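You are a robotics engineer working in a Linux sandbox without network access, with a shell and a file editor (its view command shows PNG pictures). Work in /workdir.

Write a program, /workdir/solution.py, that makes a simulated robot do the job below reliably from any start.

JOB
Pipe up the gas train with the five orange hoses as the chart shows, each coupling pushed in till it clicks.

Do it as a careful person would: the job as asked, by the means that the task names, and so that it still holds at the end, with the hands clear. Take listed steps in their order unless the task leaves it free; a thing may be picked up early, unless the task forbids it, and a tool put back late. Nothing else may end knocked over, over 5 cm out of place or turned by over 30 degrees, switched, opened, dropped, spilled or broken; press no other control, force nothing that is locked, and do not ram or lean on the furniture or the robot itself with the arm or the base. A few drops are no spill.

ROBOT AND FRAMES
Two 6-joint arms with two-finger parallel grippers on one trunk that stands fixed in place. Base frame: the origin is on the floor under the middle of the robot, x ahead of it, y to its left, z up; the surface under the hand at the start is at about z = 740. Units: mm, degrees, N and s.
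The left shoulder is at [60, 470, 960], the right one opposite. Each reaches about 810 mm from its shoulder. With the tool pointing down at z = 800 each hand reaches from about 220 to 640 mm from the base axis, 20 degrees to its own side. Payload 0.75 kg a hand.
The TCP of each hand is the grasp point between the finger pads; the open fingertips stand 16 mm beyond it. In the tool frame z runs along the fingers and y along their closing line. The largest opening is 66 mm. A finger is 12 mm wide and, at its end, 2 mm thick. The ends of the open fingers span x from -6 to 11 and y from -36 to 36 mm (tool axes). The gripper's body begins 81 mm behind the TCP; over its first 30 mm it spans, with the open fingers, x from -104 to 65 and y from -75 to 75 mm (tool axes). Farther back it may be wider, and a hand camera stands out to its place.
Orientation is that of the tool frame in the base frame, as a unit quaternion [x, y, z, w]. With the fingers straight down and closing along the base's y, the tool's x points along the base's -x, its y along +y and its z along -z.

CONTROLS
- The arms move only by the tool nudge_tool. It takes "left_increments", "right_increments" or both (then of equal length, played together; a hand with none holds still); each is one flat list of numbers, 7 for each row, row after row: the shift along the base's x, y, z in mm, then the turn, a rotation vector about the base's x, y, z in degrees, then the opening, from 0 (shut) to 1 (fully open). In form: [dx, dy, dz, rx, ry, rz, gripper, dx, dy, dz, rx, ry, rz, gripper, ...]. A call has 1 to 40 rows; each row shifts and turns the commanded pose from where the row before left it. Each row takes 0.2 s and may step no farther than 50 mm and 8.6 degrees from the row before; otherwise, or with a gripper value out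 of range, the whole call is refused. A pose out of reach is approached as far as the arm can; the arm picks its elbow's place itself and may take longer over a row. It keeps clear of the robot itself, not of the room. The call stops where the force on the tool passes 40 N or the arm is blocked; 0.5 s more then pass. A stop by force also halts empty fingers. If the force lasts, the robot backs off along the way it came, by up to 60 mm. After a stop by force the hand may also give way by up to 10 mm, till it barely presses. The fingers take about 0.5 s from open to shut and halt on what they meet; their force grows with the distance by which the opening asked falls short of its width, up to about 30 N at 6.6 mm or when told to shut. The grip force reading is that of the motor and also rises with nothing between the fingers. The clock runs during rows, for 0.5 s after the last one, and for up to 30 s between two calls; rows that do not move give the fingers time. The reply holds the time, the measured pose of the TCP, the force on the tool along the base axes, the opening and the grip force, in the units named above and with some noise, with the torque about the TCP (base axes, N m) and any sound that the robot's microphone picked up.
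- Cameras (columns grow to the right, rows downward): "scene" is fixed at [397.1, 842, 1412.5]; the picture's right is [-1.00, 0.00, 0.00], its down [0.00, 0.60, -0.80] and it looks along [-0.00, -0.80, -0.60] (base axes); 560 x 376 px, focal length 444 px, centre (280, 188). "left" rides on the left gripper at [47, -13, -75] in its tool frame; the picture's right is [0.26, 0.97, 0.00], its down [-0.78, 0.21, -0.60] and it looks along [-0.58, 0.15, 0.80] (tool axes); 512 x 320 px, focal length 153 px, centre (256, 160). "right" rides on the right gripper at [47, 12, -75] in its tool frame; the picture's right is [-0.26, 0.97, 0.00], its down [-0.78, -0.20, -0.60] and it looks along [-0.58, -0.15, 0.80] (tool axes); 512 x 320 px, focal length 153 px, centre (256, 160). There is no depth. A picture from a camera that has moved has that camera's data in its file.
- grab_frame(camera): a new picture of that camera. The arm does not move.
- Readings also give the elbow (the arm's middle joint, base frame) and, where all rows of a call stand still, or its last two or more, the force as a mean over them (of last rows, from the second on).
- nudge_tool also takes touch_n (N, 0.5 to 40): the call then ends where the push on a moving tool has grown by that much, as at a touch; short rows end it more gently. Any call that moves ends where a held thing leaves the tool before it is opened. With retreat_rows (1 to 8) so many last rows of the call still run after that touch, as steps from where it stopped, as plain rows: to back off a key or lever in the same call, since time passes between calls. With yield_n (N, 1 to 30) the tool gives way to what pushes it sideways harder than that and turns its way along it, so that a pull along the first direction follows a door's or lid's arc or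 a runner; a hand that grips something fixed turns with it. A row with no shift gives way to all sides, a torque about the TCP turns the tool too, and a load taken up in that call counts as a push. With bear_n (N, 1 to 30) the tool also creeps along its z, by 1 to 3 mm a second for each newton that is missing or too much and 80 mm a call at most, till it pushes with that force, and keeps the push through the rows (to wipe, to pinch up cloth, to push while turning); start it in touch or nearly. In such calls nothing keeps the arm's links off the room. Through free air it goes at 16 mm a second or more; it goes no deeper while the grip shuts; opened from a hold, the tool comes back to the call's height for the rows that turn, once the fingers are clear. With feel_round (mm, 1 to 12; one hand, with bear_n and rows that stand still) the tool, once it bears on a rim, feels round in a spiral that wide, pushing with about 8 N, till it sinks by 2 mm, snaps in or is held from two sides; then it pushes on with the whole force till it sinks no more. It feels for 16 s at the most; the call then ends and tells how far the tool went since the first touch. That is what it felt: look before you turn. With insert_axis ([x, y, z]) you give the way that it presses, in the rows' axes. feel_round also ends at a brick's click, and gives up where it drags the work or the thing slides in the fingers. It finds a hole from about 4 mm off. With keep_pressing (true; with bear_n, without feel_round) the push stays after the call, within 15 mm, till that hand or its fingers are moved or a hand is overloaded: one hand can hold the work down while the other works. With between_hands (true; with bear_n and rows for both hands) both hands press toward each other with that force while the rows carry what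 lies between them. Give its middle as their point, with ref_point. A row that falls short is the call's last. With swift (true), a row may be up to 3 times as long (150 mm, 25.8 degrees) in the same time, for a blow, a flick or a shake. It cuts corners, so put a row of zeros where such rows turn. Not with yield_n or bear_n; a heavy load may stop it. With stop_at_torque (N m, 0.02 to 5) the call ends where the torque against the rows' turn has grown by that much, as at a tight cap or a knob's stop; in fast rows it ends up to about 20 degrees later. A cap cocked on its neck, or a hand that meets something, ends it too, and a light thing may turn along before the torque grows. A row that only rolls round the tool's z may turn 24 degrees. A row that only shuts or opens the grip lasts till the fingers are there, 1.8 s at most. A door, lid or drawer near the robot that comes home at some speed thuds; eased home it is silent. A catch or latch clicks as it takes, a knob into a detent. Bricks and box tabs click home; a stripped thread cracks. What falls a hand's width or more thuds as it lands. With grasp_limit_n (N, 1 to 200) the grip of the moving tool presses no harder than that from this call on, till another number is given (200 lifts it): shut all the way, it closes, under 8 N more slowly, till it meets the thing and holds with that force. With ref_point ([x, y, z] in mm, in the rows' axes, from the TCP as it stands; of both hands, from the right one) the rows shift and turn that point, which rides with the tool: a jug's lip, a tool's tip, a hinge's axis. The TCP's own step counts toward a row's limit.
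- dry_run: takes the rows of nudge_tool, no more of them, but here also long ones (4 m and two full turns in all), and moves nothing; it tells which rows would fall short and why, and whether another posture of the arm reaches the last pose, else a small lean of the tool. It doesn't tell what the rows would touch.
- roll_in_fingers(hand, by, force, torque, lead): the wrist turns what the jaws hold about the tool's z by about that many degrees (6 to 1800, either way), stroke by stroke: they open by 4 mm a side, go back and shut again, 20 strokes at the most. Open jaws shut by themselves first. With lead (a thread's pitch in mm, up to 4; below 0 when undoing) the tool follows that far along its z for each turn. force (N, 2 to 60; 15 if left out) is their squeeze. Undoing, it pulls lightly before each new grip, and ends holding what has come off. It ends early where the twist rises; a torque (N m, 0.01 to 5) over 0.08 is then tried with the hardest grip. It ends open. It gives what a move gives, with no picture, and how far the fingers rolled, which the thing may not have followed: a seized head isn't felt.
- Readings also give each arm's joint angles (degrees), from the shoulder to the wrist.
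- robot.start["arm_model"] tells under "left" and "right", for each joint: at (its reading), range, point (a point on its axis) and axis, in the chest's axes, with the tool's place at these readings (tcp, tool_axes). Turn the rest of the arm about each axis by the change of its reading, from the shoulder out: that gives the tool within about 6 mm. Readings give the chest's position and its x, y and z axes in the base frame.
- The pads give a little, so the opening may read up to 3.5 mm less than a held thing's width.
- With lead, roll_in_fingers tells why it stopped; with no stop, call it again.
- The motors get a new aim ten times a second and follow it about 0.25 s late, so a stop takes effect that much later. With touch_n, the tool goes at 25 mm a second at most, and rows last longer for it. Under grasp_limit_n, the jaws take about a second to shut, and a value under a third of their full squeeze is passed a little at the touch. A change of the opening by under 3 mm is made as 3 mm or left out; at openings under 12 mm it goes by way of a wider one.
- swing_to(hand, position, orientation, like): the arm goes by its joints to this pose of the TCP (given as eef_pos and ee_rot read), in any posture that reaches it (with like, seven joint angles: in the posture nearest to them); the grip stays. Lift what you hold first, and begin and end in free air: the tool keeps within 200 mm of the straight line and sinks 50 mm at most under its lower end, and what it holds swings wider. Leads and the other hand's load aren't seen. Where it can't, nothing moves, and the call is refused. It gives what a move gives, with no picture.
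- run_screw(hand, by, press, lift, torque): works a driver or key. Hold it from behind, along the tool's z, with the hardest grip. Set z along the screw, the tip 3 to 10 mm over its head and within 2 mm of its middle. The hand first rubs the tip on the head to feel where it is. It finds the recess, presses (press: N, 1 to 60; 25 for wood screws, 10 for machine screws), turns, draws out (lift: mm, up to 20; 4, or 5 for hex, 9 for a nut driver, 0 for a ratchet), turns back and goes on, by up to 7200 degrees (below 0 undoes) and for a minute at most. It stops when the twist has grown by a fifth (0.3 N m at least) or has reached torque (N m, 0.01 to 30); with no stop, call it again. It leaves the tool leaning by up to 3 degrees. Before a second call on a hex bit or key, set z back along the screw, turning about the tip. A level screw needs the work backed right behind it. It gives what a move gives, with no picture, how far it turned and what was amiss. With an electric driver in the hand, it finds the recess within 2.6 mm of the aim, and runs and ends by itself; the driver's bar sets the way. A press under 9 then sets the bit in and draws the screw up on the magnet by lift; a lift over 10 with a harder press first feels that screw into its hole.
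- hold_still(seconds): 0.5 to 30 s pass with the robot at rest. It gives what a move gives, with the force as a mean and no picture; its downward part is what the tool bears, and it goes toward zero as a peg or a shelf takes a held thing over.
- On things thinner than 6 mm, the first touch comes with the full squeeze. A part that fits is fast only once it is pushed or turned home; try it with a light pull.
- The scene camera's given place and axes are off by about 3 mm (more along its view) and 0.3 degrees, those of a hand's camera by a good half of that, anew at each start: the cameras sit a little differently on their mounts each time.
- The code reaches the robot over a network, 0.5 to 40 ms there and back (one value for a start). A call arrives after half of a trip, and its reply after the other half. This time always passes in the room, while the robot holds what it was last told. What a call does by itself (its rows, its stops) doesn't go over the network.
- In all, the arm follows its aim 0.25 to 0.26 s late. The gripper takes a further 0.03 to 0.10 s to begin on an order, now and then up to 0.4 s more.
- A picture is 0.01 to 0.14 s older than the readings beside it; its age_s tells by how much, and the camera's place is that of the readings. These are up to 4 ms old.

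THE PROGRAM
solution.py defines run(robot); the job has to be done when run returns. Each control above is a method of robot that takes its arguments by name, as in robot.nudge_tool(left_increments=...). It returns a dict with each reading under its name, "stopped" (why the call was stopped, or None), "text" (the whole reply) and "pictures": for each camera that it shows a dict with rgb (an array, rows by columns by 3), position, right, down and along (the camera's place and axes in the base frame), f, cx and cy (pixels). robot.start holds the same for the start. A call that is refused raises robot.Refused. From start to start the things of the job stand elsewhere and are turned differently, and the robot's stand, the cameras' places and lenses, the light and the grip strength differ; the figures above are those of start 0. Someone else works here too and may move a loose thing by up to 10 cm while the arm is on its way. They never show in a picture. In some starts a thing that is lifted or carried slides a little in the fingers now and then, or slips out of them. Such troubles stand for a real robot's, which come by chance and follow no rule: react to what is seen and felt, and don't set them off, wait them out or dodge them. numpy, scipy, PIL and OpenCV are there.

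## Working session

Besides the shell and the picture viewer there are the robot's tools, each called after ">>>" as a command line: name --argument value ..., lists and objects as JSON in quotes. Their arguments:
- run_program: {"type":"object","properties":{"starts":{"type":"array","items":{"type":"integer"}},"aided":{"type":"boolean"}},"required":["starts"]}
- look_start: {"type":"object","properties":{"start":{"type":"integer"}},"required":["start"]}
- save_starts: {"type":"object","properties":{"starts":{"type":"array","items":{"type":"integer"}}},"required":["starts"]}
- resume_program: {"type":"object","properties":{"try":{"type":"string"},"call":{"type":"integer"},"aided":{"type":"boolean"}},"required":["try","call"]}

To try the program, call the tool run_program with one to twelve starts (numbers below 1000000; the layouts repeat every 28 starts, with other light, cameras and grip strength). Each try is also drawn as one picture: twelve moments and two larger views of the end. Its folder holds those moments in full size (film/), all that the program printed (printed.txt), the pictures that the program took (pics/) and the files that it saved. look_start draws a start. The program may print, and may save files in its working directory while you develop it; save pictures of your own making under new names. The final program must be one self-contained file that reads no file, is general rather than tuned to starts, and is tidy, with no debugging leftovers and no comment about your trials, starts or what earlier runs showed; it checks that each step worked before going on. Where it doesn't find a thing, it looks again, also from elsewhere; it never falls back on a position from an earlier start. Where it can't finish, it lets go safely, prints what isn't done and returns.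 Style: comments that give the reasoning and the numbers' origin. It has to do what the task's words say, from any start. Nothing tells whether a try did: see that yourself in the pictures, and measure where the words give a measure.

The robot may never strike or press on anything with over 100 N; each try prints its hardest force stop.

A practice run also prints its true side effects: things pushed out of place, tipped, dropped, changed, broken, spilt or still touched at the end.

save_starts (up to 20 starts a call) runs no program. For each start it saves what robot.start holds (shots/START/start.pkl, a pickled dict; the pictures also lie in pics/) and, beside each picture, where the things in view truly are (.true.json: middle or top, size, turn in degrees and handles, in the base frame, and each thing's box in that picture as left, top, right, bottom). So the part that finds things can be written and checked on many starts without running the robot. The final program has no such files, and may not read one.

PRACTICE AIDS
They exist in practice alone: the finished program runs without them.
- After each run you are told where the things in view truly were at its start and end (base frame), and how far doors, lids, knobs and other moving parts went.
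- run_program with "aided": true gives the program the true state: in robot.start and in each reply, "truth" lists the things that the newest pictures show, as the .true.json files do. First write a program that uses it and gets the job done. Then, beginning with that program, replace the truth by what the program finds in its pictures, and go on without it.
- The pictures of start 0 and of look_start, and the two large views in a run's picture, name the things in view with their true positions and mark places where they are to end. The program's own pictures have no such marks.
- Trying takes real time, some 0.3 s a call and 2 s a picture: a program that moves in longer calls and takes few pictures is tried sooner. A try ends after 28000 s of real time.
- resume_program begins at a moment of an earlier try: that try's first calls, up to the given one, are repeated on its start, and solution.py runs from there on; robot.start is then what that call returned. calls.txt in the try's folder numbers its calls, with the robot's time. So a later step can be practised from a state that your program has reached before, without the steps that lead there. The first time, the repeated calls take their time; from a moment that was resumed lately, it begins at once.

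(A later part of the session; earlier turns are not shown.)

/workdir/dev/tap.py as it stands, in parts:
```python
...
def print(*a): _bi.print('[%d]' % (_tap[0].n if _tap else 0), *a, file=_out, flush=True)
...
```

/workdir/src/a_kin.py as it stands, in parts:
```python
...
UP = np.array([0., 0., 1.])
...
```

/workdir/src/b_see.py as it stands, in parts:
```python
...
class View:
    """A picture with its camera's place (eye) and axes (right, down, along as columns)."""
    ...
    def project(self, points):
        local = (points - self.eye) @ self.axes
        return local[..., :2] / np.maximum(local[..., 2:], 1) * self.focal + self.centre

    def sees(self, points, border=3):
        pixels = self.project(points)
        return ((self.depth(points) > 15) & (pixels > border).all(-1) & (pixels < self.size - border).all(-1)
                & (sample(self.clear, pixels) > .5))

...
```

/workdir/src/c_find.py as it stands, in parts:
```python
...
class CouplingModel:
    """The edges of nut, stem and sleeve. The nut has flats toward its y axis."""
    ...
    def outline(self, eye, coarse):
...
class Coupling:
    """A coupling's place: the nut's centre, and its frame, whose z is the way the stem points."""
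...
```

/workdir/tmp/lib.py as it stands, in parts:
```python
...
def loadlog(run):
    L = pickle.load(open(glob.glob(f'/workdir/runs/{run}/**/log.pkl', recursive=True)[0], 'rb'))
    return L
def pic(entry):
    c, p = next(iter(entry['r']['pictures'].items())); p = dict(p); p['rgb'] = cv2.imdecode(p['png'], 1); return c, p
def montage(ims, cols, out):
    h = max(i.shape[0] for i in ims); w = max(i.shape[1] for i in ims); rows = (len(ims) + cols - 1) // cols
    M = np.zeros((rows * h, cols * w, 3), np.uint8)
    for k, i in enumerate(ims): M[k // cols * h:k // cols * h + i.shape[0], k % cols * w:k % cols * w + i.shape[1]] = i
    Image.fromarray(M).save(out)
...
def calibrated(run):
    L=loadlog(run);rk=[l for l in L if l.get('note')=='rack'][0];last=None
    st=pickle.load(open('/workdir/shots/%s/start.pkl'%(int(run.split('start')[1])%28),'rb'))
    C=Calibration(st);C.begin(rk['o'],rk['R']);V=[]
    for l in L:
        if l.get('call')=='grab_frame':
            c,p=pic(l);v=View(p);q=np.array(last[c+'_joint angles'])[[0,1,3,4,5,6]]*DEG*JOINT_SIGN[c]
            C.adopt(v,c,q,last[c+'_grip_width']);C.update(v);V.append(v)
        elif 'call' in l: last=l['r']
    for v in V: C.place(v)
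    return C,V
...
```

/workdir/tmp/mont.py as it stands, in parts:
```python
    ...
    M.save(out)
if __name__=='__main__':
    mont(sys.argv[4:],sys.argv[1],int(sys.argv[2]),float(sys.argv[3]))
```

```bash
cd /workdir && find runs/014_start0 -name out.txt; cat $(find runs/014_start0 -name out.txt) | cut -c1-230 | head -120
```

```text
runs/014_start0/out.txt
[22] rack [553.7  49.9   1.2] 3.886014 [(0.6682009582761945, 108, 1.210322413161278), (0.6951689772079083, 63, 4.034182255765871), (0.7029513728387665, 98, 2.334642912531484), (0.793622192169761, 128, 1.284892159202311), (0.742368
[22] found [(array([ 421., -290.,  747.]), 0.9), (array([ 340., -166.,  746.]), 0.85), (array([443.,  71., 747.]), 0.82), (array([443., 359., 747.]), 0.82), (array([462., -66., 747.]), 0.81), (array([293., -27., 746.]), 0.78), (ar
[22] FIRST right [ 420.7 -289.7  746.5] [-0. -1.  0.] FLASK OUT 3.8782014287319497
[24]    refind 0.76 0.88 [-2.8 -1.1  0.2] [-0. -1. -0.] [-0. -1.  0.]
[24]       true pick [427.0, -282.0, 747.0] seen-true [-9.1 -8.8 -0.3] tilt true 90 seen 89
[26]    refind 0.77 0.83 [ 0.1 -0.  -0.3] [-0. -1. -0.] [-0. -1. -0.]
[26]       true pick [427.0, -282.0, 747.0] seen-true [-9.1 -8.8 -0.6] tilt true 90 seen 88
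[28]    refind 0.77 0.83 [-0.3 -0.2 -0.3] [-0. -1. -0.] [-0. -1. -0.]
[28]       true pick [427.0, -282.0, 747.0] seen-true [-9.4 -9.  -0.9] tilt true 90 seen 88
[29]    closed 14.5
[31]       true held [425.0, -283.0, 816.0] seen-true [-8.6 -9.   0.9] tilt true 90 seen 87
[31]    held 0.71 [ 2.5  0.4 14.3] slant 58.4 side 0.8
[31]    seat az 40 [ 15.2  17.7 116.7 -64.4 -22.9  48.2] from [ 38.3  32.8  93.  -22.4  74.1 -41.2]
[35]       true held [559.0, -249.0, 899.0] seen-true [ -8.5 -11.2   1.6] tilt true 4 seen 2
[35]    held 0.63 [ 2.6 -0.2 13.7] slant 60.2 side 0.7
[35]    sight True [  0.7 161.    5.8] miss fwd/side/up [ 1.4 -1.6  9.2] tilt [-1.8  0. ] fk-seen [-1.  -0.5 -0.7]
[38]       true held [557.0, -249.0, 892.0] seen-true [ -9.4 -11.8   1.4] tilt true 2 seen 1
[38]    held 0.65 [ 2.9 -0.3 13.4] slant 61.3 side 0.7
[38]    sight True [  0.7 161.    1.8] miss fwd/side/up [-0.7 -0.1  2. ] tilt [-1.2  0.3] fk-seen [-0.7 -0.5 -0.5]
[39]    landed [-0.8  0.2 -2.2] [-2.9 -1.4  5.6]
[40]    along 0 pressed [-1.   0.3 -4.2] [1.8 1.1 6.5]
[41]    push 4 [-1.1  0.3 -4.7] [1.8 1.5 7.9] 
[42]    push 4 [-1.6  0.4 -5.1] [2.1 1.7 8.6] 
[43]    push 6 [-1.6  0.4 -7.6] [4.9 2.9 8.9] 
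[44]    push 6 [-1.9  0.3 -8.6] [ 3.   1.9 11.4] 
[45]    push 8 [-2.   0.3 -9. ] [ 2.9  1.9 13.3] 
[46]    push 10 [-2.1  0.2 -9.6] [ 2.6  2.1 16.6] 
[47]    push 12 [ -2.6   0.4 -10.6] [ 2.5  2.4 18.7] 
[48]    push 14 [ -3.3   0.2 -14.3] [ 7.4  3.2 18.7] heard: snap
[50]       true held [554.0, -249.0, 877.0] seen-true [ -9.4 -12.7   0.2] tilt true 2 seen 3
[50]    held 0.57 [ 4.1 -0.1 13.6] slant 61.6 side 0.7
[50]    sight True [  0.8 160.    1.1] miss fwd/side/up [ -4.2   0.7 -14.2] tilt [-2.5 -0.9] fk-seen [-0.4 -0.4 -0.6]
[61] HANG [ 547.7 -260.4  867.3] [([452.0, -75.0, 763.0], 20, 106.0)]
[61] found [(array([448., -84., 764.]), array([-0.2,  0.3, -0.9]), 0.68), (array([287., 376., 808.]), array([-0.1,  0.9, -0.4]), 0.34), (array([647., 488., 790.]), array([-0.4, -0.5, -0.8]), 0.23)]
[61] SECOND right [447.7 -84.5 763.7] [-0.2  0.3 -0.9] BUBBLER IN 2.16676792046042 [ 59.1  49.6  79.8 124.4 -55.3 -51.1]
[63]    refind 0.76 0.72 [-1.7 -0.2 -1. ] [-0.1  0.3 -0.9] [-0.2  0.3 -0.9]
[63]       true pick [452.0, -75.0, 763.0] seen-true [-6.  -9.6 -0.3] tilt true 20 seen 18
[65]    refind 0.68 0.69 [-1.6  0.6  1.6] [-0.1  0.3 -0.9] [-0.1  0.3 -0.9]
[65]       true pick [452.0, -75.0, 763.0] seen-true [-7.6 -9.1  1.3] tilt true 20 seen 19
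[67]    refind 0.70 0.71 [ 0.4 -0.1 -0.4] [-0.1  0.3 -1. ] [-0.1  0.3 -0.9]
[67]       true pick [452.0, -75.0, 763.0] seen-true [-7.2 -9.1  0.9] tilt true 20 seen 18
[68]    closed 14.1
[70]       true held [428.0, -75.0, 804.0] seen-true [-7.  -8.8  2.7] tilt true 21 seen 19
[70]    held 0.66 [ 8.2 -0.2  7. ] slant 59.0 side 1.5
[70]    seat az -20 [ 51.2  43.   70.9 114.  -63.3 -78.6] from [ 62.4  43.   84.3 125.2 -59.6 -50.8]
[73]       true held [557.0, -113.0, 900.0] seen-true [ -7.3 -11.6   2.2] tilt true 2 seen 0
[73]    held 0.67 [ 8.3 -0.1  6.9] slant 59.3 side 1.8
[73]    sight True [ 0.8 62.   4.4] miss fwd/side/up [ 0.8  0.8 10.3] tilt [0.2 0.2] fk-seen [-1.1  0.5 -0.9]
[77]       true held [556.0, -113.0, 892.0] seen-true [ -7.9 -12.2   2.7] tilt true 2 seen 1
[77]    held 0.64 [ 8.7 -0.3  6.6] slant 60.3 side 1.9
[77]    sight True [ 0.8 67.   7.2] miss fwd/side/up [-1.2 -0.1  2.7] tilt [-0.9 -0.1] fk-seen [-1.   0.8 -0.9]
[83]       true held [557.0, -113.0, 892.0] seen-true [ -7.9 -11.7   2.2] tilt true 1 seen 0
[83]    held 0.69 [ 8.8 -0.2  6.6] slant 60.6 side 1.8
[83]    sight True [ 0.8 66.   1.1] miss fwd/side/up [-0.   0.7  2.1] tilt [-0.3 -0.1] fk-seen [-1.   0.5 -0.4]
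[84]    landed [-0.6 -0.2 -2.5] [-3.4 -3.2  2.9]
[85]    along 0 pressed [-0.5  0.3 -3. ] [ 0.1 -0.9  6.3]
[86]    push 4 [-0.7  0.3 -4.8] [1.4 0.1 8.3] 
[87]    push 4 [-0.4  0.4 -7.6] [ 0.8 -0.8  7.3] 
[88]    push 6 [-0.5  1.  -8.8] [ 1.5  0.1 12.6] 
[89]    push 6 [-0.5  1.4 -9.1] [ 1.5  1.4 13.6] 
[90]    push 8 [ -0.3   1.4 -10.2] [-0.2 -1.9 16.6] 
[91]    push 10 [ -0.4   1.2 -14.4] [ 3.6  3.3 18.1] heard: snap
[93]       true held [555.0, -112.0, 877.0] seen-true [ -4.7 -13.5   1.7] tilt true 2 seen 2
[93]    held 0.62 [ 8.6 -0.6  7.9] slant 58.1 side 0.7
[93]    sight True [ 0.7 79.   1.6] miss fwd/side/up [  2.    0.  -13.5] tilt [ 1.2 -1.3] fk-seen [-0.9  0.3 -0.7]
[105] found [(array([411., 186., 749.]), 0.9), (array([ 336., -168.,  746.]), 0.88), (array([459., -68., 748.]), 0.87), (array([276., 332., 747.]), 0.86), (array([443., 357., 747.]), 0.85), (array([438., 351., 759.]), 0.85), (arra
[105] FIRST left [411.2 185.6 749.1] [0.2 1.  0. ] NITROGEN OUT 3.8246723972556134
[107]    refind 0.76 0.86 [-3.   1.9 -0.2] [ 0.2  1.  -0. ] [0.2 1.  0. ]
[107]       true pick [412.0, 197.0, 747.0] seen-true [-3.9 -9.5  1.9] tilt true 90 seen 87
[109]    refind 0.77 0.86 [ 0.1  0.6 -1. ] [ 0.2  1.  -0.1] [ 0.2  1.  -0. ]
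[109]       true pick [412.0, 197.0, 747.0] seen-true [-3.7 -8.9  0.9] tilt true 90 seen 86
[114]    refind 0.77 0.86 [ 0.5 -0.2 -0.6] [ 0.2  1.  -0. ] [ 0.2  1.  -0.1]
[114]       true pick [412.0, 197.0, 747.0] seen-true [-3.3 -9.1  0.3] tilt true 90 seen 88
[115]    closed 14.5
[117]       true held [409.0, 198.0, 816.0] seen-true [-2.6 -9.2  2.1] tilt true 90 seen 87
[117]    held 0.71 [ 5.6 -1.  14.7] slant 61.2 side -0.2
[117]    seat az -50 [  1.5  20.2 113.8 -92.9  43.3 125.2] from [-49.1  39.7  79.1  20.7  78.9  45.3]
[121]       true held [554.0, 347.0, 897.0] seen-true [  0.2 -11.1   2.2] tilt true 4 seen 0
[121]    held 0.70 [ 5.4 -0.8 16.2] slant 61.1 side -0.2
[121]    sight True [  0.5 152.    0.7] miss fwd/side/up [ 0.8 -1.1  6.8] tilt [-0.  -0.3] fk-seen [0.3 0.5 0.4]
[124]       true held [554.0, 348.0, 893.0] seen-true [  0.8 -11.1   2.3] tilt true 3 seen 1
[124]    held 0.73 [ 5.4 -0.7 16.4] slant 60.6 side -0.3
[124]    sight True [  0.5 153.    0.5] miss fwd/side/up [0.5 0.  2.8] tilt [0.5 0.2] fk-seen [-0.   0.4  0.1]
[125]    landed [ 0.6 -0.4 -0.9] [-0.5  0.3  4.8]
[126]    along 0 pressed [ 0.7 -0.1 -0.9] [-0.8  0.3  7.6]
[127]       true held [554.0, 348.0, 889.0] seen-true [  0.4 -11.1   2.5] tilt true 3 seen 1
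[127]    held 0.71 [ 5.3 -0.8 16.5] slant 60.6 side -0.0
[127]    sight True [  0.5 154.    1.5] miss fwd/side/up [ 0.3 -0.3 -0.9] tilt [0.7 0.4] fk-seen [0.3 0.2 0.2]
[129]       true held [556.0, 347.0, 893.0] seen-true [ -0.5 -10.5   2. ] tilt true 4 seen 0
[129]    held 0.67 [ 5.3 -0.8 16.5] slant 60.8 side -0.1
[129]    sight True [  0.5 153.    1.9] miss fwd/side/up [1.1 0.2 2.6] tilt [-0.2  0.2] fk-seen [0.3 0.2 0.1]
[130]    landed [ 1.9 -0.4 -3. ] [ 1.3 -0.2  3. ]
[131]    along 1.3 pressed [ 2.  -0.2 -4.1] [ 2.4 -0.2  5.2]
[132]    push 4 [ 2.2 -0.1 -6.5] [ 3.  -0.7  6.9] 
[133]    push 4 [ 2.2  0.1 -7.4] [0.4 0.6 9.3] 
[134]    push 6 [ 1.9  0.2 -8.3] [ 0.3  0.5 12.3] 
[135]    push 6 [ 1.9  0.2 -8.4] [ 0.5  0.2 13. ] 
[136]    push 8 [ 2.   0.  -8.9] [ 0.2 -1.1 14.8] 
[137]    push 10 [ 2.   0.1 -9. ] [ 1.8 -0.7 17.9] 
[138]    push 12 [ 1.6 -0.  -9.8] [ 0.4 -0.5 20.8] 
[139]    push 14 [ -0.8   0.1 -13.8] [ 0.8 -0.7 22.3] heard: snap
[141]       true held [554.0, 347.0, 877.0] seen-true [  1.1 -10.8   2.2] tilt true 2 seen 4
[141]    held 0.57 [ 3.8 -0.5 16.8] slant 57.0 side 1.0
[141]    sight True [  0.5 152.    0.4] miss fwd/side/up [  1.9   0.8 -13.3] tilt [2.1 3. ] fk-seen [ 0.1  0.3 -0. ]
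[152] HANG [554.7 337.3 868.3] [([473.0, 172.0, 763.0], 21, 109.0)]
[152] found [(array([471., 163., 765.]), array([-0.2, -0.2, -0.9]), 0.54), (array([526.,  14., 956.]), array([-0.2,  1. , -0.3]), 0.29)]
[152] SECOND left [470.6 163.4 764.7] [-0.2 -0.2 -0.9] TRAP IN 0.8609982953806521 [ -49.6   39.3  102.    74.2   37.  -133.2]
[154]    refind 0.60 0.76 [-0.3  0.3 -0.2] [-0.2 -0.2 -0.9] [-0.2 -0.2 -0.9]
[154]       true pick [473.0, 172.0, 763.0] seen-true [-2.7 -8.3  1.6] tilt true 21 seen 19
[156]    refind 0.56 0.33 [ 0.6 -2.6 -0.1] [-0.3 -0.4 -0.9] [-0.2 -0.2 -0.9]
[156]       true pick [473.0, 172.0, 763.0] seen-true [ -2.2 -10.9   1.5] tilt true 21 seen 31
[160]    refind 0.71 0.64 [-2.4 -1.8  0.4] [-0.3 -0.3 -0.9] [-0.3 -0.4 -0.9]
[160]       true pick [471.0, 168.0, 763.0] seen-true [-2.6 -8.7  1.9] tilt true 18 seen 25
[162]    closed 14.5
[164]       true held [433.0, 166.0, 805.0] seen-true [-3.5 -8.2  1.7] tilt true 18 seen 21
[164]    held 0.54 [ 7.2 -0.8  7.2] slant 55.7 side 1.3
[164]    seat az 0 [-46.   32.3  88.7  72.6  37.8 -99.5] from [ -52.4   29.2  108.1   62.3   36.4 -125.5]
[167]       true held [556.0, 140.0, 899.0] seen-true [-2.8 -9.1  2. ] tilt true 4 seen 5
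[167]    held 0.70 [ 6.6 -0.6  8.6] slant 50.8 side 1.5
[167]    sight True [ 0.7 81.   2. ] miss fwd/side/up [3.3 1.4 8.6] tilt [5.1 0.5] fk-seen [ 0.5 -0.6 -0.1]
```

View /workdir/runs/014_start0/film.png

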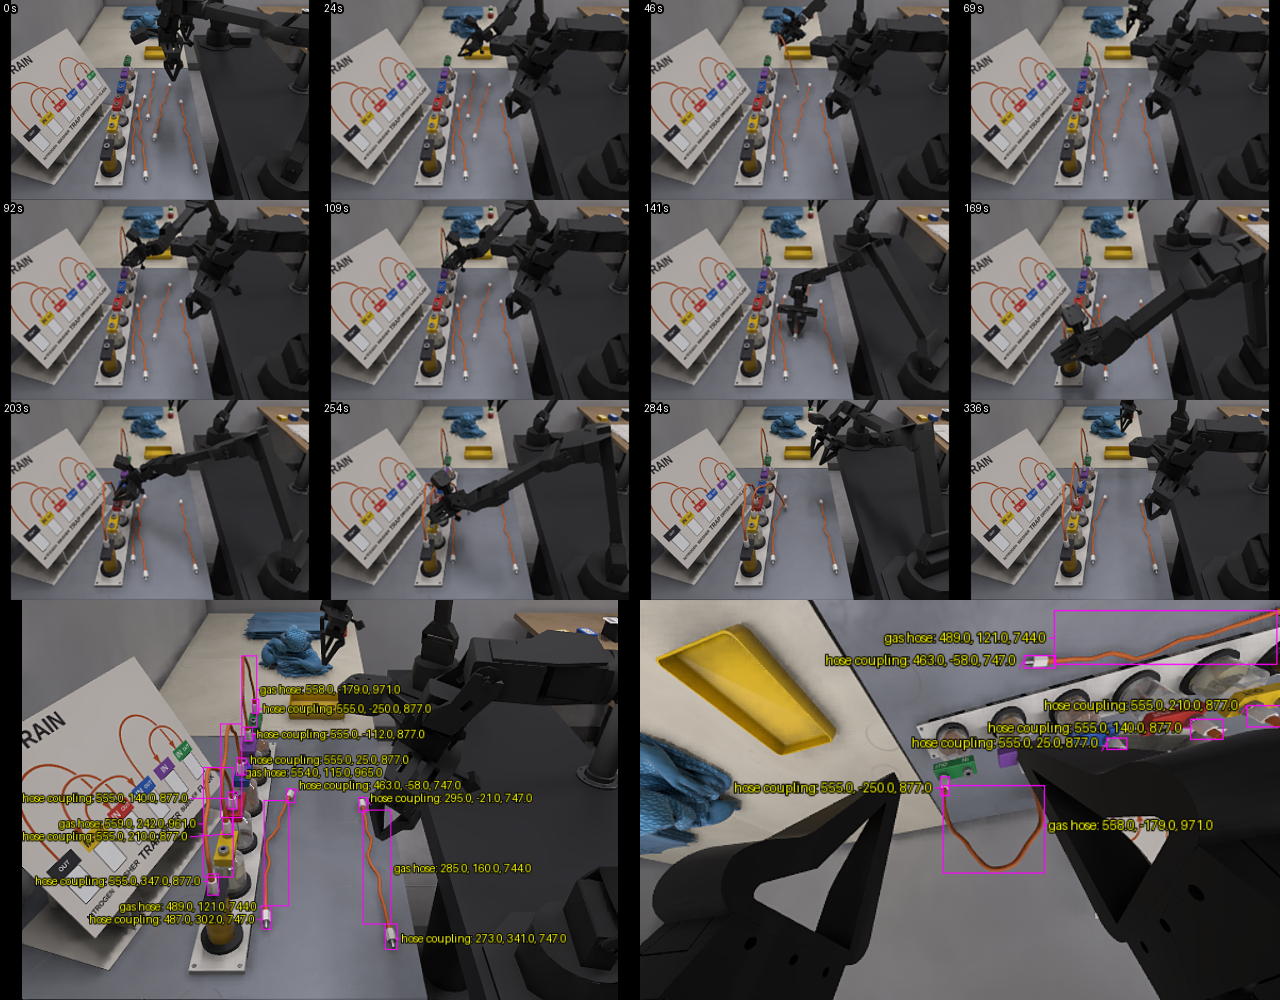

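```bash
cd /workdir && grep -E "along|snap|HANG|FIRST|SECOND|STOP" runs/014_start0/out.txt | cut -c1-150 | tail -22; grep -E "along|snap|HANG|FIRST|SECOND|STOP|refind|pick|found" runs/014_start22/out.txt | cut -c1-200 | tail -32
cat >> tmp/lib.py <<'E'
def views_of(run):
    """list of views, with .n call number, .truth, .notes (following notes)"""
    V=[];L=loadlog(run)
    for l in L:
        if l.get('call')=='grab_frame':
            c,p=pic(l);v=View(p);v.n=l['n'];v.cam=c;v.truth=l['r'].get('truth');v.notes=[];v.rack=None;V.append(v)
        elif l.get('note')=='view':
            v.eye,v.axes,v.pinned,v.clear,v.rack=l['eye'],l['axes'],l['pinned'],l['clear'].astype(np.float32),l['rack']
        elif 'note' in l and V: v.notes.append(l)
    return V
def show(run,ns,cols=3,s=1):
    L={l['n']:l for l in loadlog(run) if l.get('call')=='grab_frame'}
    ns=[n for n in L if ns[0]<=n<=ns[1]] if isinstance(ns,tuple) else list(L)[ns:] if isinstance(ns,int) else ns
    ims=[]
    for n in ns:
        im=cv2.resize(pic(L[n])[1]['rgb'],None,fx=s,fy=s,interpolation=cv2.INTER_CUBIC);cv2.putText(im,str(n),(5,im.shape[0]-8),0,.6,(0,255,0),2);ims.append(im)
    montage(ims,cols,'/workdir/tmp/a.png')
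E
python -c "
exec(open('/workdir/tmp/lib.py').read()); show('014_start22',-9)"
```

```text
[22] FIRST right [ 420.7 -289.7  746.5] [-0. -1.  0.] FLASK OUT 3.8782014287319497
[40]    along 0 pressed [-1.   0.3 -4.2] [1.8 1.1 6.5]
[48]    push 14 [ -3.3   0.2 -14.3] [ 7.4  3.2 18.7] heard: snap
[61] HANG [ 547.7 -260.4  867.3] [([452.0, -75.0, 763.0], 20, 106.0)]
[61] SECOND right [447.7 -84.5 763.7] [-0.2  0.3 -0.9] BUBBLER IN 2.16676792046042 [ 59.1  49.6  79.8 124.4 -55.3 -51.1]
[85]    along 0 pressed [-0.5  0.3 -3. ] [ 0.1 -0.9  6.3]
[91]    push 10 [ -0.4   1.2 -14.4] [ 3.6  3.3 18.1] heard: snap
[105] FIRST left [411.2 185.6 749.1] [0.2 1.  0. ] NITROGEN OUT 3.8246723972556134
[126]    along 0 pressed [ 0.7 -0.1 -0.9] [-0.8  0.3  7.6]
[131]    along 1.3 pressed [ 2.  -0.2 -4.1] [ 2.4 -0.2  5.2]
[139]    push 14 [ -0.8   0.1 -13.8] [ 0.8 -0.7 22.3] heard: snap
[152] HANG [554.7 337.3 868.3] [([473.0, 172.0, 763.0], 21, 109.0)]
[152] SECOND left [470.6 163.4 764.7] [-0.2 -0.2 -0.9] TRAP IN 0.8609982953806521 [ -49.6   39.3  102.    74.2   37.  -133.2]
[171]    along 0 pressed [ 0.7  0.7 -3.4] [ 1.9 -0.7  5.8]
[180]    push 16 [ -1.1   0.8 -16.1] [ 3.1 -0.8 24.1] heard: snap
[194] FIRST left [441.7 359.5 746.7] [-0.1  1.   0. ] WASHER OUT 3.863594266080663
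[223]    along 0 pressed [ 0.8  0.6 -3.2] [ 3.4 -1.4  4.2]
[230]    push 12 [ -0.6   1.1 -14.1] [-0.6 -0.2 17.5] heard: snap
[243] HANG [553.3 201.1 868.7] [([458.0, 30.0, 763.0], 21, 76.0)]
[243] SECOND left [454.1  22.2 764.6] [-0.2 -0.3 -0.9] DRYER IN 1.1320818595172926 [ -59.1   48.2   88.6   90.4   33.4 -145. ]
[267]    along 0 pressed [-2.2 -0.2 -3.7] [ 0.6 -0.7  5.2]
[275]    push 14 [ -4.    0.2 -14.1] [ 1.8  0.1 22.6] heard: snap
[64] SECOND right [ 412.8 -224.8  764.2] [-0.3  0.2 -0.9] BUBBLER IN 1.369927412938081 [ 50.1  44.5  88.5 -37.5  71.9 124.8]
[66]    refind 0.59 0.39 [-2.3 -0.6  1.9] [-0.4  0.2 -0.9] [-0.3  0.2 -0.9]
[66]       true pick [406.0, -227.0, 764.0] seen-true [4.5 1.6 2.1] tilt true 24 seen 30
[68]    refind 0.47 0.35 [ 0.7 -0.6 -0.1] [-0.4  0.2 -0.9] [-0.4  0.2 -0.9]
[68]       true pick [406.0, -227.0, 764.0] seen-true [5.2 1.  2. ] tilt true 24 seen 27
[74]    refind 0.57 0.45 [ 1.1  0.2 -0.8] [-0.3  0.2 -0.9] [-0.4  0.2 -0.9]
[74]       true pick [406.0, -227.0, 764.0] seen-true [6.2 1.3 1.2] tilt true 24 seen 22
[93]    along 0 pressed [ 0.6  0.7 -0.5] [ 0.3 -0.7  8. ]
[102]    along 1.3 pressed [ 2.2 -0.5 -3. ] [ 0.4 -0.7  5.4]
[110]    push 14 [  2.   -0.7 -13.7] [ 5.2  2.8 21.4] heard: snap
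[124] found [(array([279., -47., 746.]), 0.86), (array([ 440., -355.,  747.]), 0.8), (array([429., -97., 747.]), 0.77), (array([360.,  -1., 747.]), 0.77), (array([ 216., -405.,  747.]), 0.77), (array(
[124] FIRST left [281.1 320.6 746.9] [0.2 1.  0. ] NITROGEN OUT 3.3917734917444875
[126]    refind 0.76 0.66 [-3.3 -2.2  0.1] [ 0.2  1.  -0. ] [0.2 1.  0. ]
[126]       true pick [276.0, 319.0, 747.0] seen-true [ 1.8 -0.6  0. ] tilt true 90 seen 90
[128]    refind 0.77 0.67 [-0.1  0.2  0.3] [ 0.2  1.  -0. ] [ 0.2  1.  -0. ]
[128]       true pick [276.0, 319.0, 747.0] seen-true [ 1.7 -0.4  0.4] tilt true 90 seen 88
[130]    refind 0.77 0.67 [ 0.1  0.1 -0.6] [ 0.2  1.  -0. ] [ 0.2  1.  -0. ]
[130]       true pick [276.0, 319.0, 747.0] seen-true [ 1.8 -0.3 -0.2] tilt true 90 seen 88
[151]    along 0 pressed [ 1.1 -0.3 -1. ] [0.6 0.2 6.6]
[166]    along 1.3 pressed [ 1.3 -2.4 -1.4] [ 1.2 -0.9  7.3]
[180]    along -1.3 pressed [-0.6  0.2 -1.2] [-0.7  1.3  6.9]
[191]    along 2.6 pressed [ 4.5 -0.1  0. ] [ 0.2 -0.2  7.5]
[202]    along -2.6 pressed [-4.6 -0.2 -4.1] [ 0.9 -0.4  4.7]
[210]    push 14 [ -6.1  -0.1 -13.7] [ 4.7 -3.  18.2] heard: snap
[223] HANG [508.8 199.6 867.2] [([369.0, 50.0, 763.0], 20, 49.0)]
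[223] found [(array([ 298., -145.,  880.]), array([-0.1,  1. , -0.1]), 0.52), (array([373.,  52., 762.]), array([-0.2, -0.2, -1. ]), 0.41), (array([ 185., -452.,  858.]), array([-0.1, -0.8, -0.5]), 0.
[223] SECOND right [373.1  52.4 761.6] [-0.2 -0.2 -1. ] TRAP IN 0.9906645441006354 [ 66.6  48.7  82.4 112.6 -25.7 -95.6]
[226]    refind 0.64 0.59 [-0.1 -0.6  0.9] [-0.3 -0.3 -0.9] [-0.2 -0.2 -1. ]
[226]       true pick [369.0, 50.0, 763.0] seen-true [ 3.9  1.8 -0.5] tilt true 20 seen 23
[228]    refind 0.53 0.28 [-1.8  2.5  1. ] [-0.3 -0.1 -0.9] [-0.3 -0.3 -0.9]
    held = job.pick(arm, c, q, held); room.hose = np.zeros((0, 3))
  File "solution.py", line 1096, in pick
```

View /workdir/tmp/a.png

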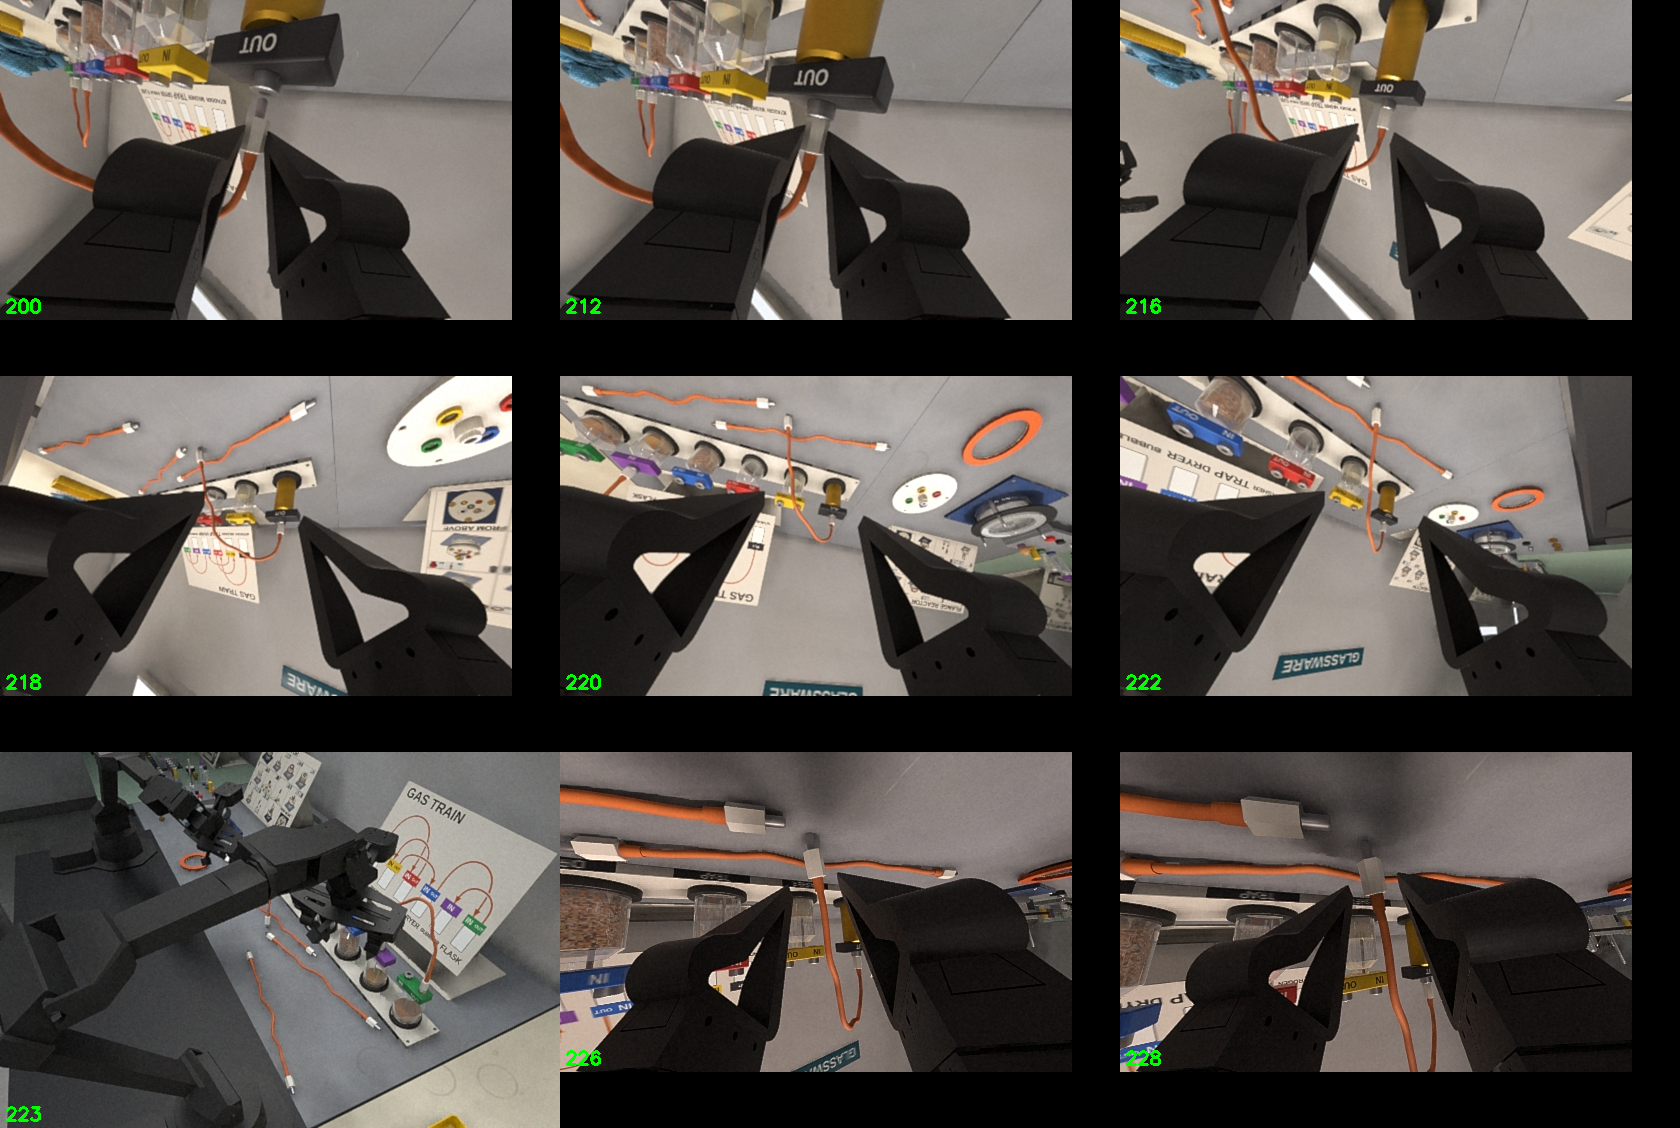

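```bash
cd /workdir && cat > tmp/hf.py <<'E'
exec(open('/workdir/tmp/lib.py').read())
def crop(v,c,s=5,h=42):
    u=v.project(c.centre).astype(int);x0,y0=max(0,u[0]-h*2//3),max(0,u[1]-h-4)
    im=cv2.resize(np.clip(v.image[y0:y0+2*h,x0:x0+h*4//3]*1.3,0,255).astype(np.uint8),None,fx=s,fy=s,interpolation=cv2.INTER_CUBIC)
    P=c.centre+CouplingModel().outline((v.eye-c.centre)@c.frame,False)[0]@c.frame.T
    for p in (v.project(P[v.sees(P)])-[x0,y0])*s: cv2.circle(im,(int(p[0]),int(p[1])),1,(0,255,0),-1)
    cv2.putText(im,str(v.n),(5,20),0,.6,(0,255,255),2)
    return im
if __name__=='__main__':
  ims=[]
  for run in ('014_start0','014_start22'):
    V=[v for v in views_of(run) if any(n['note']=='held' for n in v.notes)]
    print([v.n for v in V])
    for v in V:
        if v.n in ((31,38,83,124,170,266) if run=='014_start0' else (77,91,133,138,149,200)) or 0:
            n=[n for n in v.notes if n['note']=='held'][0];c=Coupling(n['centre'],UP);c.frame=n['frame'];ims.append(crop(v,c))
  montage(ims,6,'tmp/a.png')
E
python tmp/hf.py; grep -E "held|sight" runs/014_start22/out.txt | sed -n '30,75p' | cut -c1-150
```

```text
[31, 35, 38, 50, 70, 73, 77, 83, 93, 117, 121, 124, 127, 129, 141, 164, 167, 169, 182, 205, 209, 215, 221, 232, 252, 255, 261, 265, 277]
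[32, 36, 42, 53, 79, 82, 88, 91, 94, 100, 112, 133, 137, 143, 149, 152, 158, 164, 167, 173, 178, 181, 185, 189, 192, 198, 200, 212]
[112]    held 0.61 [7.8 0.5 7.2] slant 59.4 side 0.3
[112]    sight False [ 0.4 72.   0.6] miss fwd/side/up [  2.8  -0.1 -13.8] tilt [0.8 0.9] fk-seen [-0.7  0.7 -0.4]
[133]       true held [274.0, 321.0, 815.0] seen-true [ 1.9 -0.3  2.1] tilt true 91 seen 87
[133]    held 0.68 [ 3.  -0.6 13.6] slant 58.1 side -0.6
[137]       true held [506.0, 197.0, 898.0] seen-true [1.7 3.3 0.6] tilt true 4 seen 6
[137]    held 0.53 [ 3.5 -0.7 13.1] slant 64.4 side -0.9
[137]    sight False [  0.4 161.    5.5] miss fwd/side/up [-5.3 -0.8  7.1] tilt [-6.2 -0. ] fk-seen [ 0.5 -0.6  0.5]
[143]       true held [509.0, 195.0, 895.0] seen-true [1.  4.5 1.1] tilt true 2 seen 0
[143]    held 0.45 [ 3.7 -0.1 13.1] slant 65.0 side -0.9
[143]    sight True [  0.4 157.    7.6] miss fwd/side/up [1.4 0.5 4.8] tilt [-0.2 -0. ] fk-seen [ 0.1 -0.6  0.1]
[149]       true held [508.0, 196.0, 892.0] seen-true [-0.4  4.5  1. ] tilt true 3 seen 2
[149]    held 0.48 [ 4.1  0.  12.9] slant 67.2 side -1.0
[149]    sight True [  0.4 158.    3.3] miss fwd/side/up [-1.6 -0.1  1.8] tilt [-2.2 -0.2] fk-seen [ 0.2 -0.6  0.3]
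[152]       true held [509.0, 194.0, 890.0] seen-true [-0.2  5.3 -0.1] tilt true 3 seen 5
[152]    held 0.51 [ 4.9 -0.  12.3] slant 69.8 side -1.4
[152]    sight True [  0.4 158.    1.4] miss fwd/side/up [-1.  -0.4 -1.2] tilt [-4.7 -0.5] fk-seen [ 0.3 -0.7  0.3]
[158]       true held [508.0, 195.0, 893.0] seen-true [-0.2  4.5 -0.1] tilt true 5 seen 3
[158]    held 0.48 [ 4.9 -0.1 12.3] slant 70.2 side -1.3
[158]    sight True [  0.5 158.    0.6] miss fwd/side/up [-1.4 -0.6  1.7] tilt [-3.1  0.2] fk-seen [ 0.3 -0.6  0.4]
[164]       true held [510.0, 193.0, 895.0] seen-true [0.1 4.4 0.2] tilt true 8 seen 1
[164]    held 0.36 [ 4.1  0.2 13.1] slant 69.1 side -1.3
[164]    sight False [  0.4 155.    0.6] miss fwd/side/up [ 3.6 -1.   4. ] tilt [ 1.2 -0.3] fk-seen [ 0.1 -0.6  0.8]
[167]       true held [507.0, 193.0, 890.0] seen-true [1.  4.1 0.2] tilt true 8 seen 3
[167]    held 0.48 [ 3.6  0.3 13.7] slant 67.6 side -1.1
[167]    sight False [  0.4 158.    0.5] miss fwd/side/up [ 2.8 -2.3 -1. ] tilt [2.7 0.3] fk-seen [ 0.1 -0.5  0.7]
[173]       true held [506.0, 196.0, 891.0] seen-true [0.9 3.8 1.5] tilt true 7 seen 2
[173]    held 0.47 [ 3.5  0.3 14. ] slant 67.1 side -1.0
[173]    sight True [  0.4 158.    1.4] miss fwd/side/up [-0.3 -0.8  1.2] tilt [2.  0.6] fk-seen [ 0.4 -0.7  0.4]
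[178]       true held [507.0, 197.0, 892.0] seen-true [0.  4.2 1.2] tilt true 5 seen 2
[178]    held 0.49 [ 4.1 -0.  13.4] slant 68.7 side -1.0
[178]    sight True [  0.4 158.    0.3] miss fwd/side/up [-2.8  0.   1.9] tilt [-1.7 -0.1] fk-seen [ 0.4 -0.4  0.7]
[181]       true held [508.0, 196.0, 890.0] seen-true [0.6 4.  0.4] tilt true 5 seen 1
[181]    held 0.50 [ 4.  -0.  13.4] slant 68.3 side -0.9
[181]    sight True [  0.4 158.    0.3] miss fwd/side/up [-0.7  0.3 -0.9] tilt [-1.2  0.3] fk-seen [ 0.5 -0.6  0.5]
[185]       true held [511.0, 194.0, 893.0] seen-true [-0.6  4.6 -0.7] tilt true 6 seen 1
[185]    held 0.39 [ 6.1 -0.2 13.4] slant 69.7 side -0.9
[185]    sight True [  0.4 157.    1. ] miss fwd/side/up [1.7 0.3 1. ] tilt [-0.8  0.1] fk-seen [ 0.4 -0.6  0.3]
[189]       true held [511.0, 194.0, 894.0] seen-true [1.6 2.7 2.3] tilt true 7 seen 6
[189]    held 0.39 [ 2.5  0.3 14.7] slant 63.8 side -0.4
[189]    sight True [  0.4 155.    0.5] miss fwd/side/up [7.4 0.5 5.1] tilt [5.9 0.5] fk-seen [ 0.5 -0.5  0.7]
[192]       true held [508.0, 195.0, 890.0] seen-true [1.3 3.5 0.6] tilt true 8 seen 5
[192]    held 0.48 [ 3.3  0.2 14.5] slant 65.5 side -0.6
[192]    sight False [  0.4 158.    0.3] miss fwd/side/up [ 3.2 -0.5 -0.7] tilt [4.8 0.1] fk-seen [ 0.7 -0.4  0.6]
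[198]       true held [505.0, 198.0, 893.0] seen-true [1.  3.6 0.8] tilt true 2 seen 1
[198]    held 0.53 [ 3.6  0.1 14.2] slant 65.1 side -0.4
[198]    sight True [  0.4 159.    0.4] miss fwd/side/up [-4.  -0.2  2.4] tilt [-1.2  0.3] fk-seen [ 0.4 -0.6  0.7]
```

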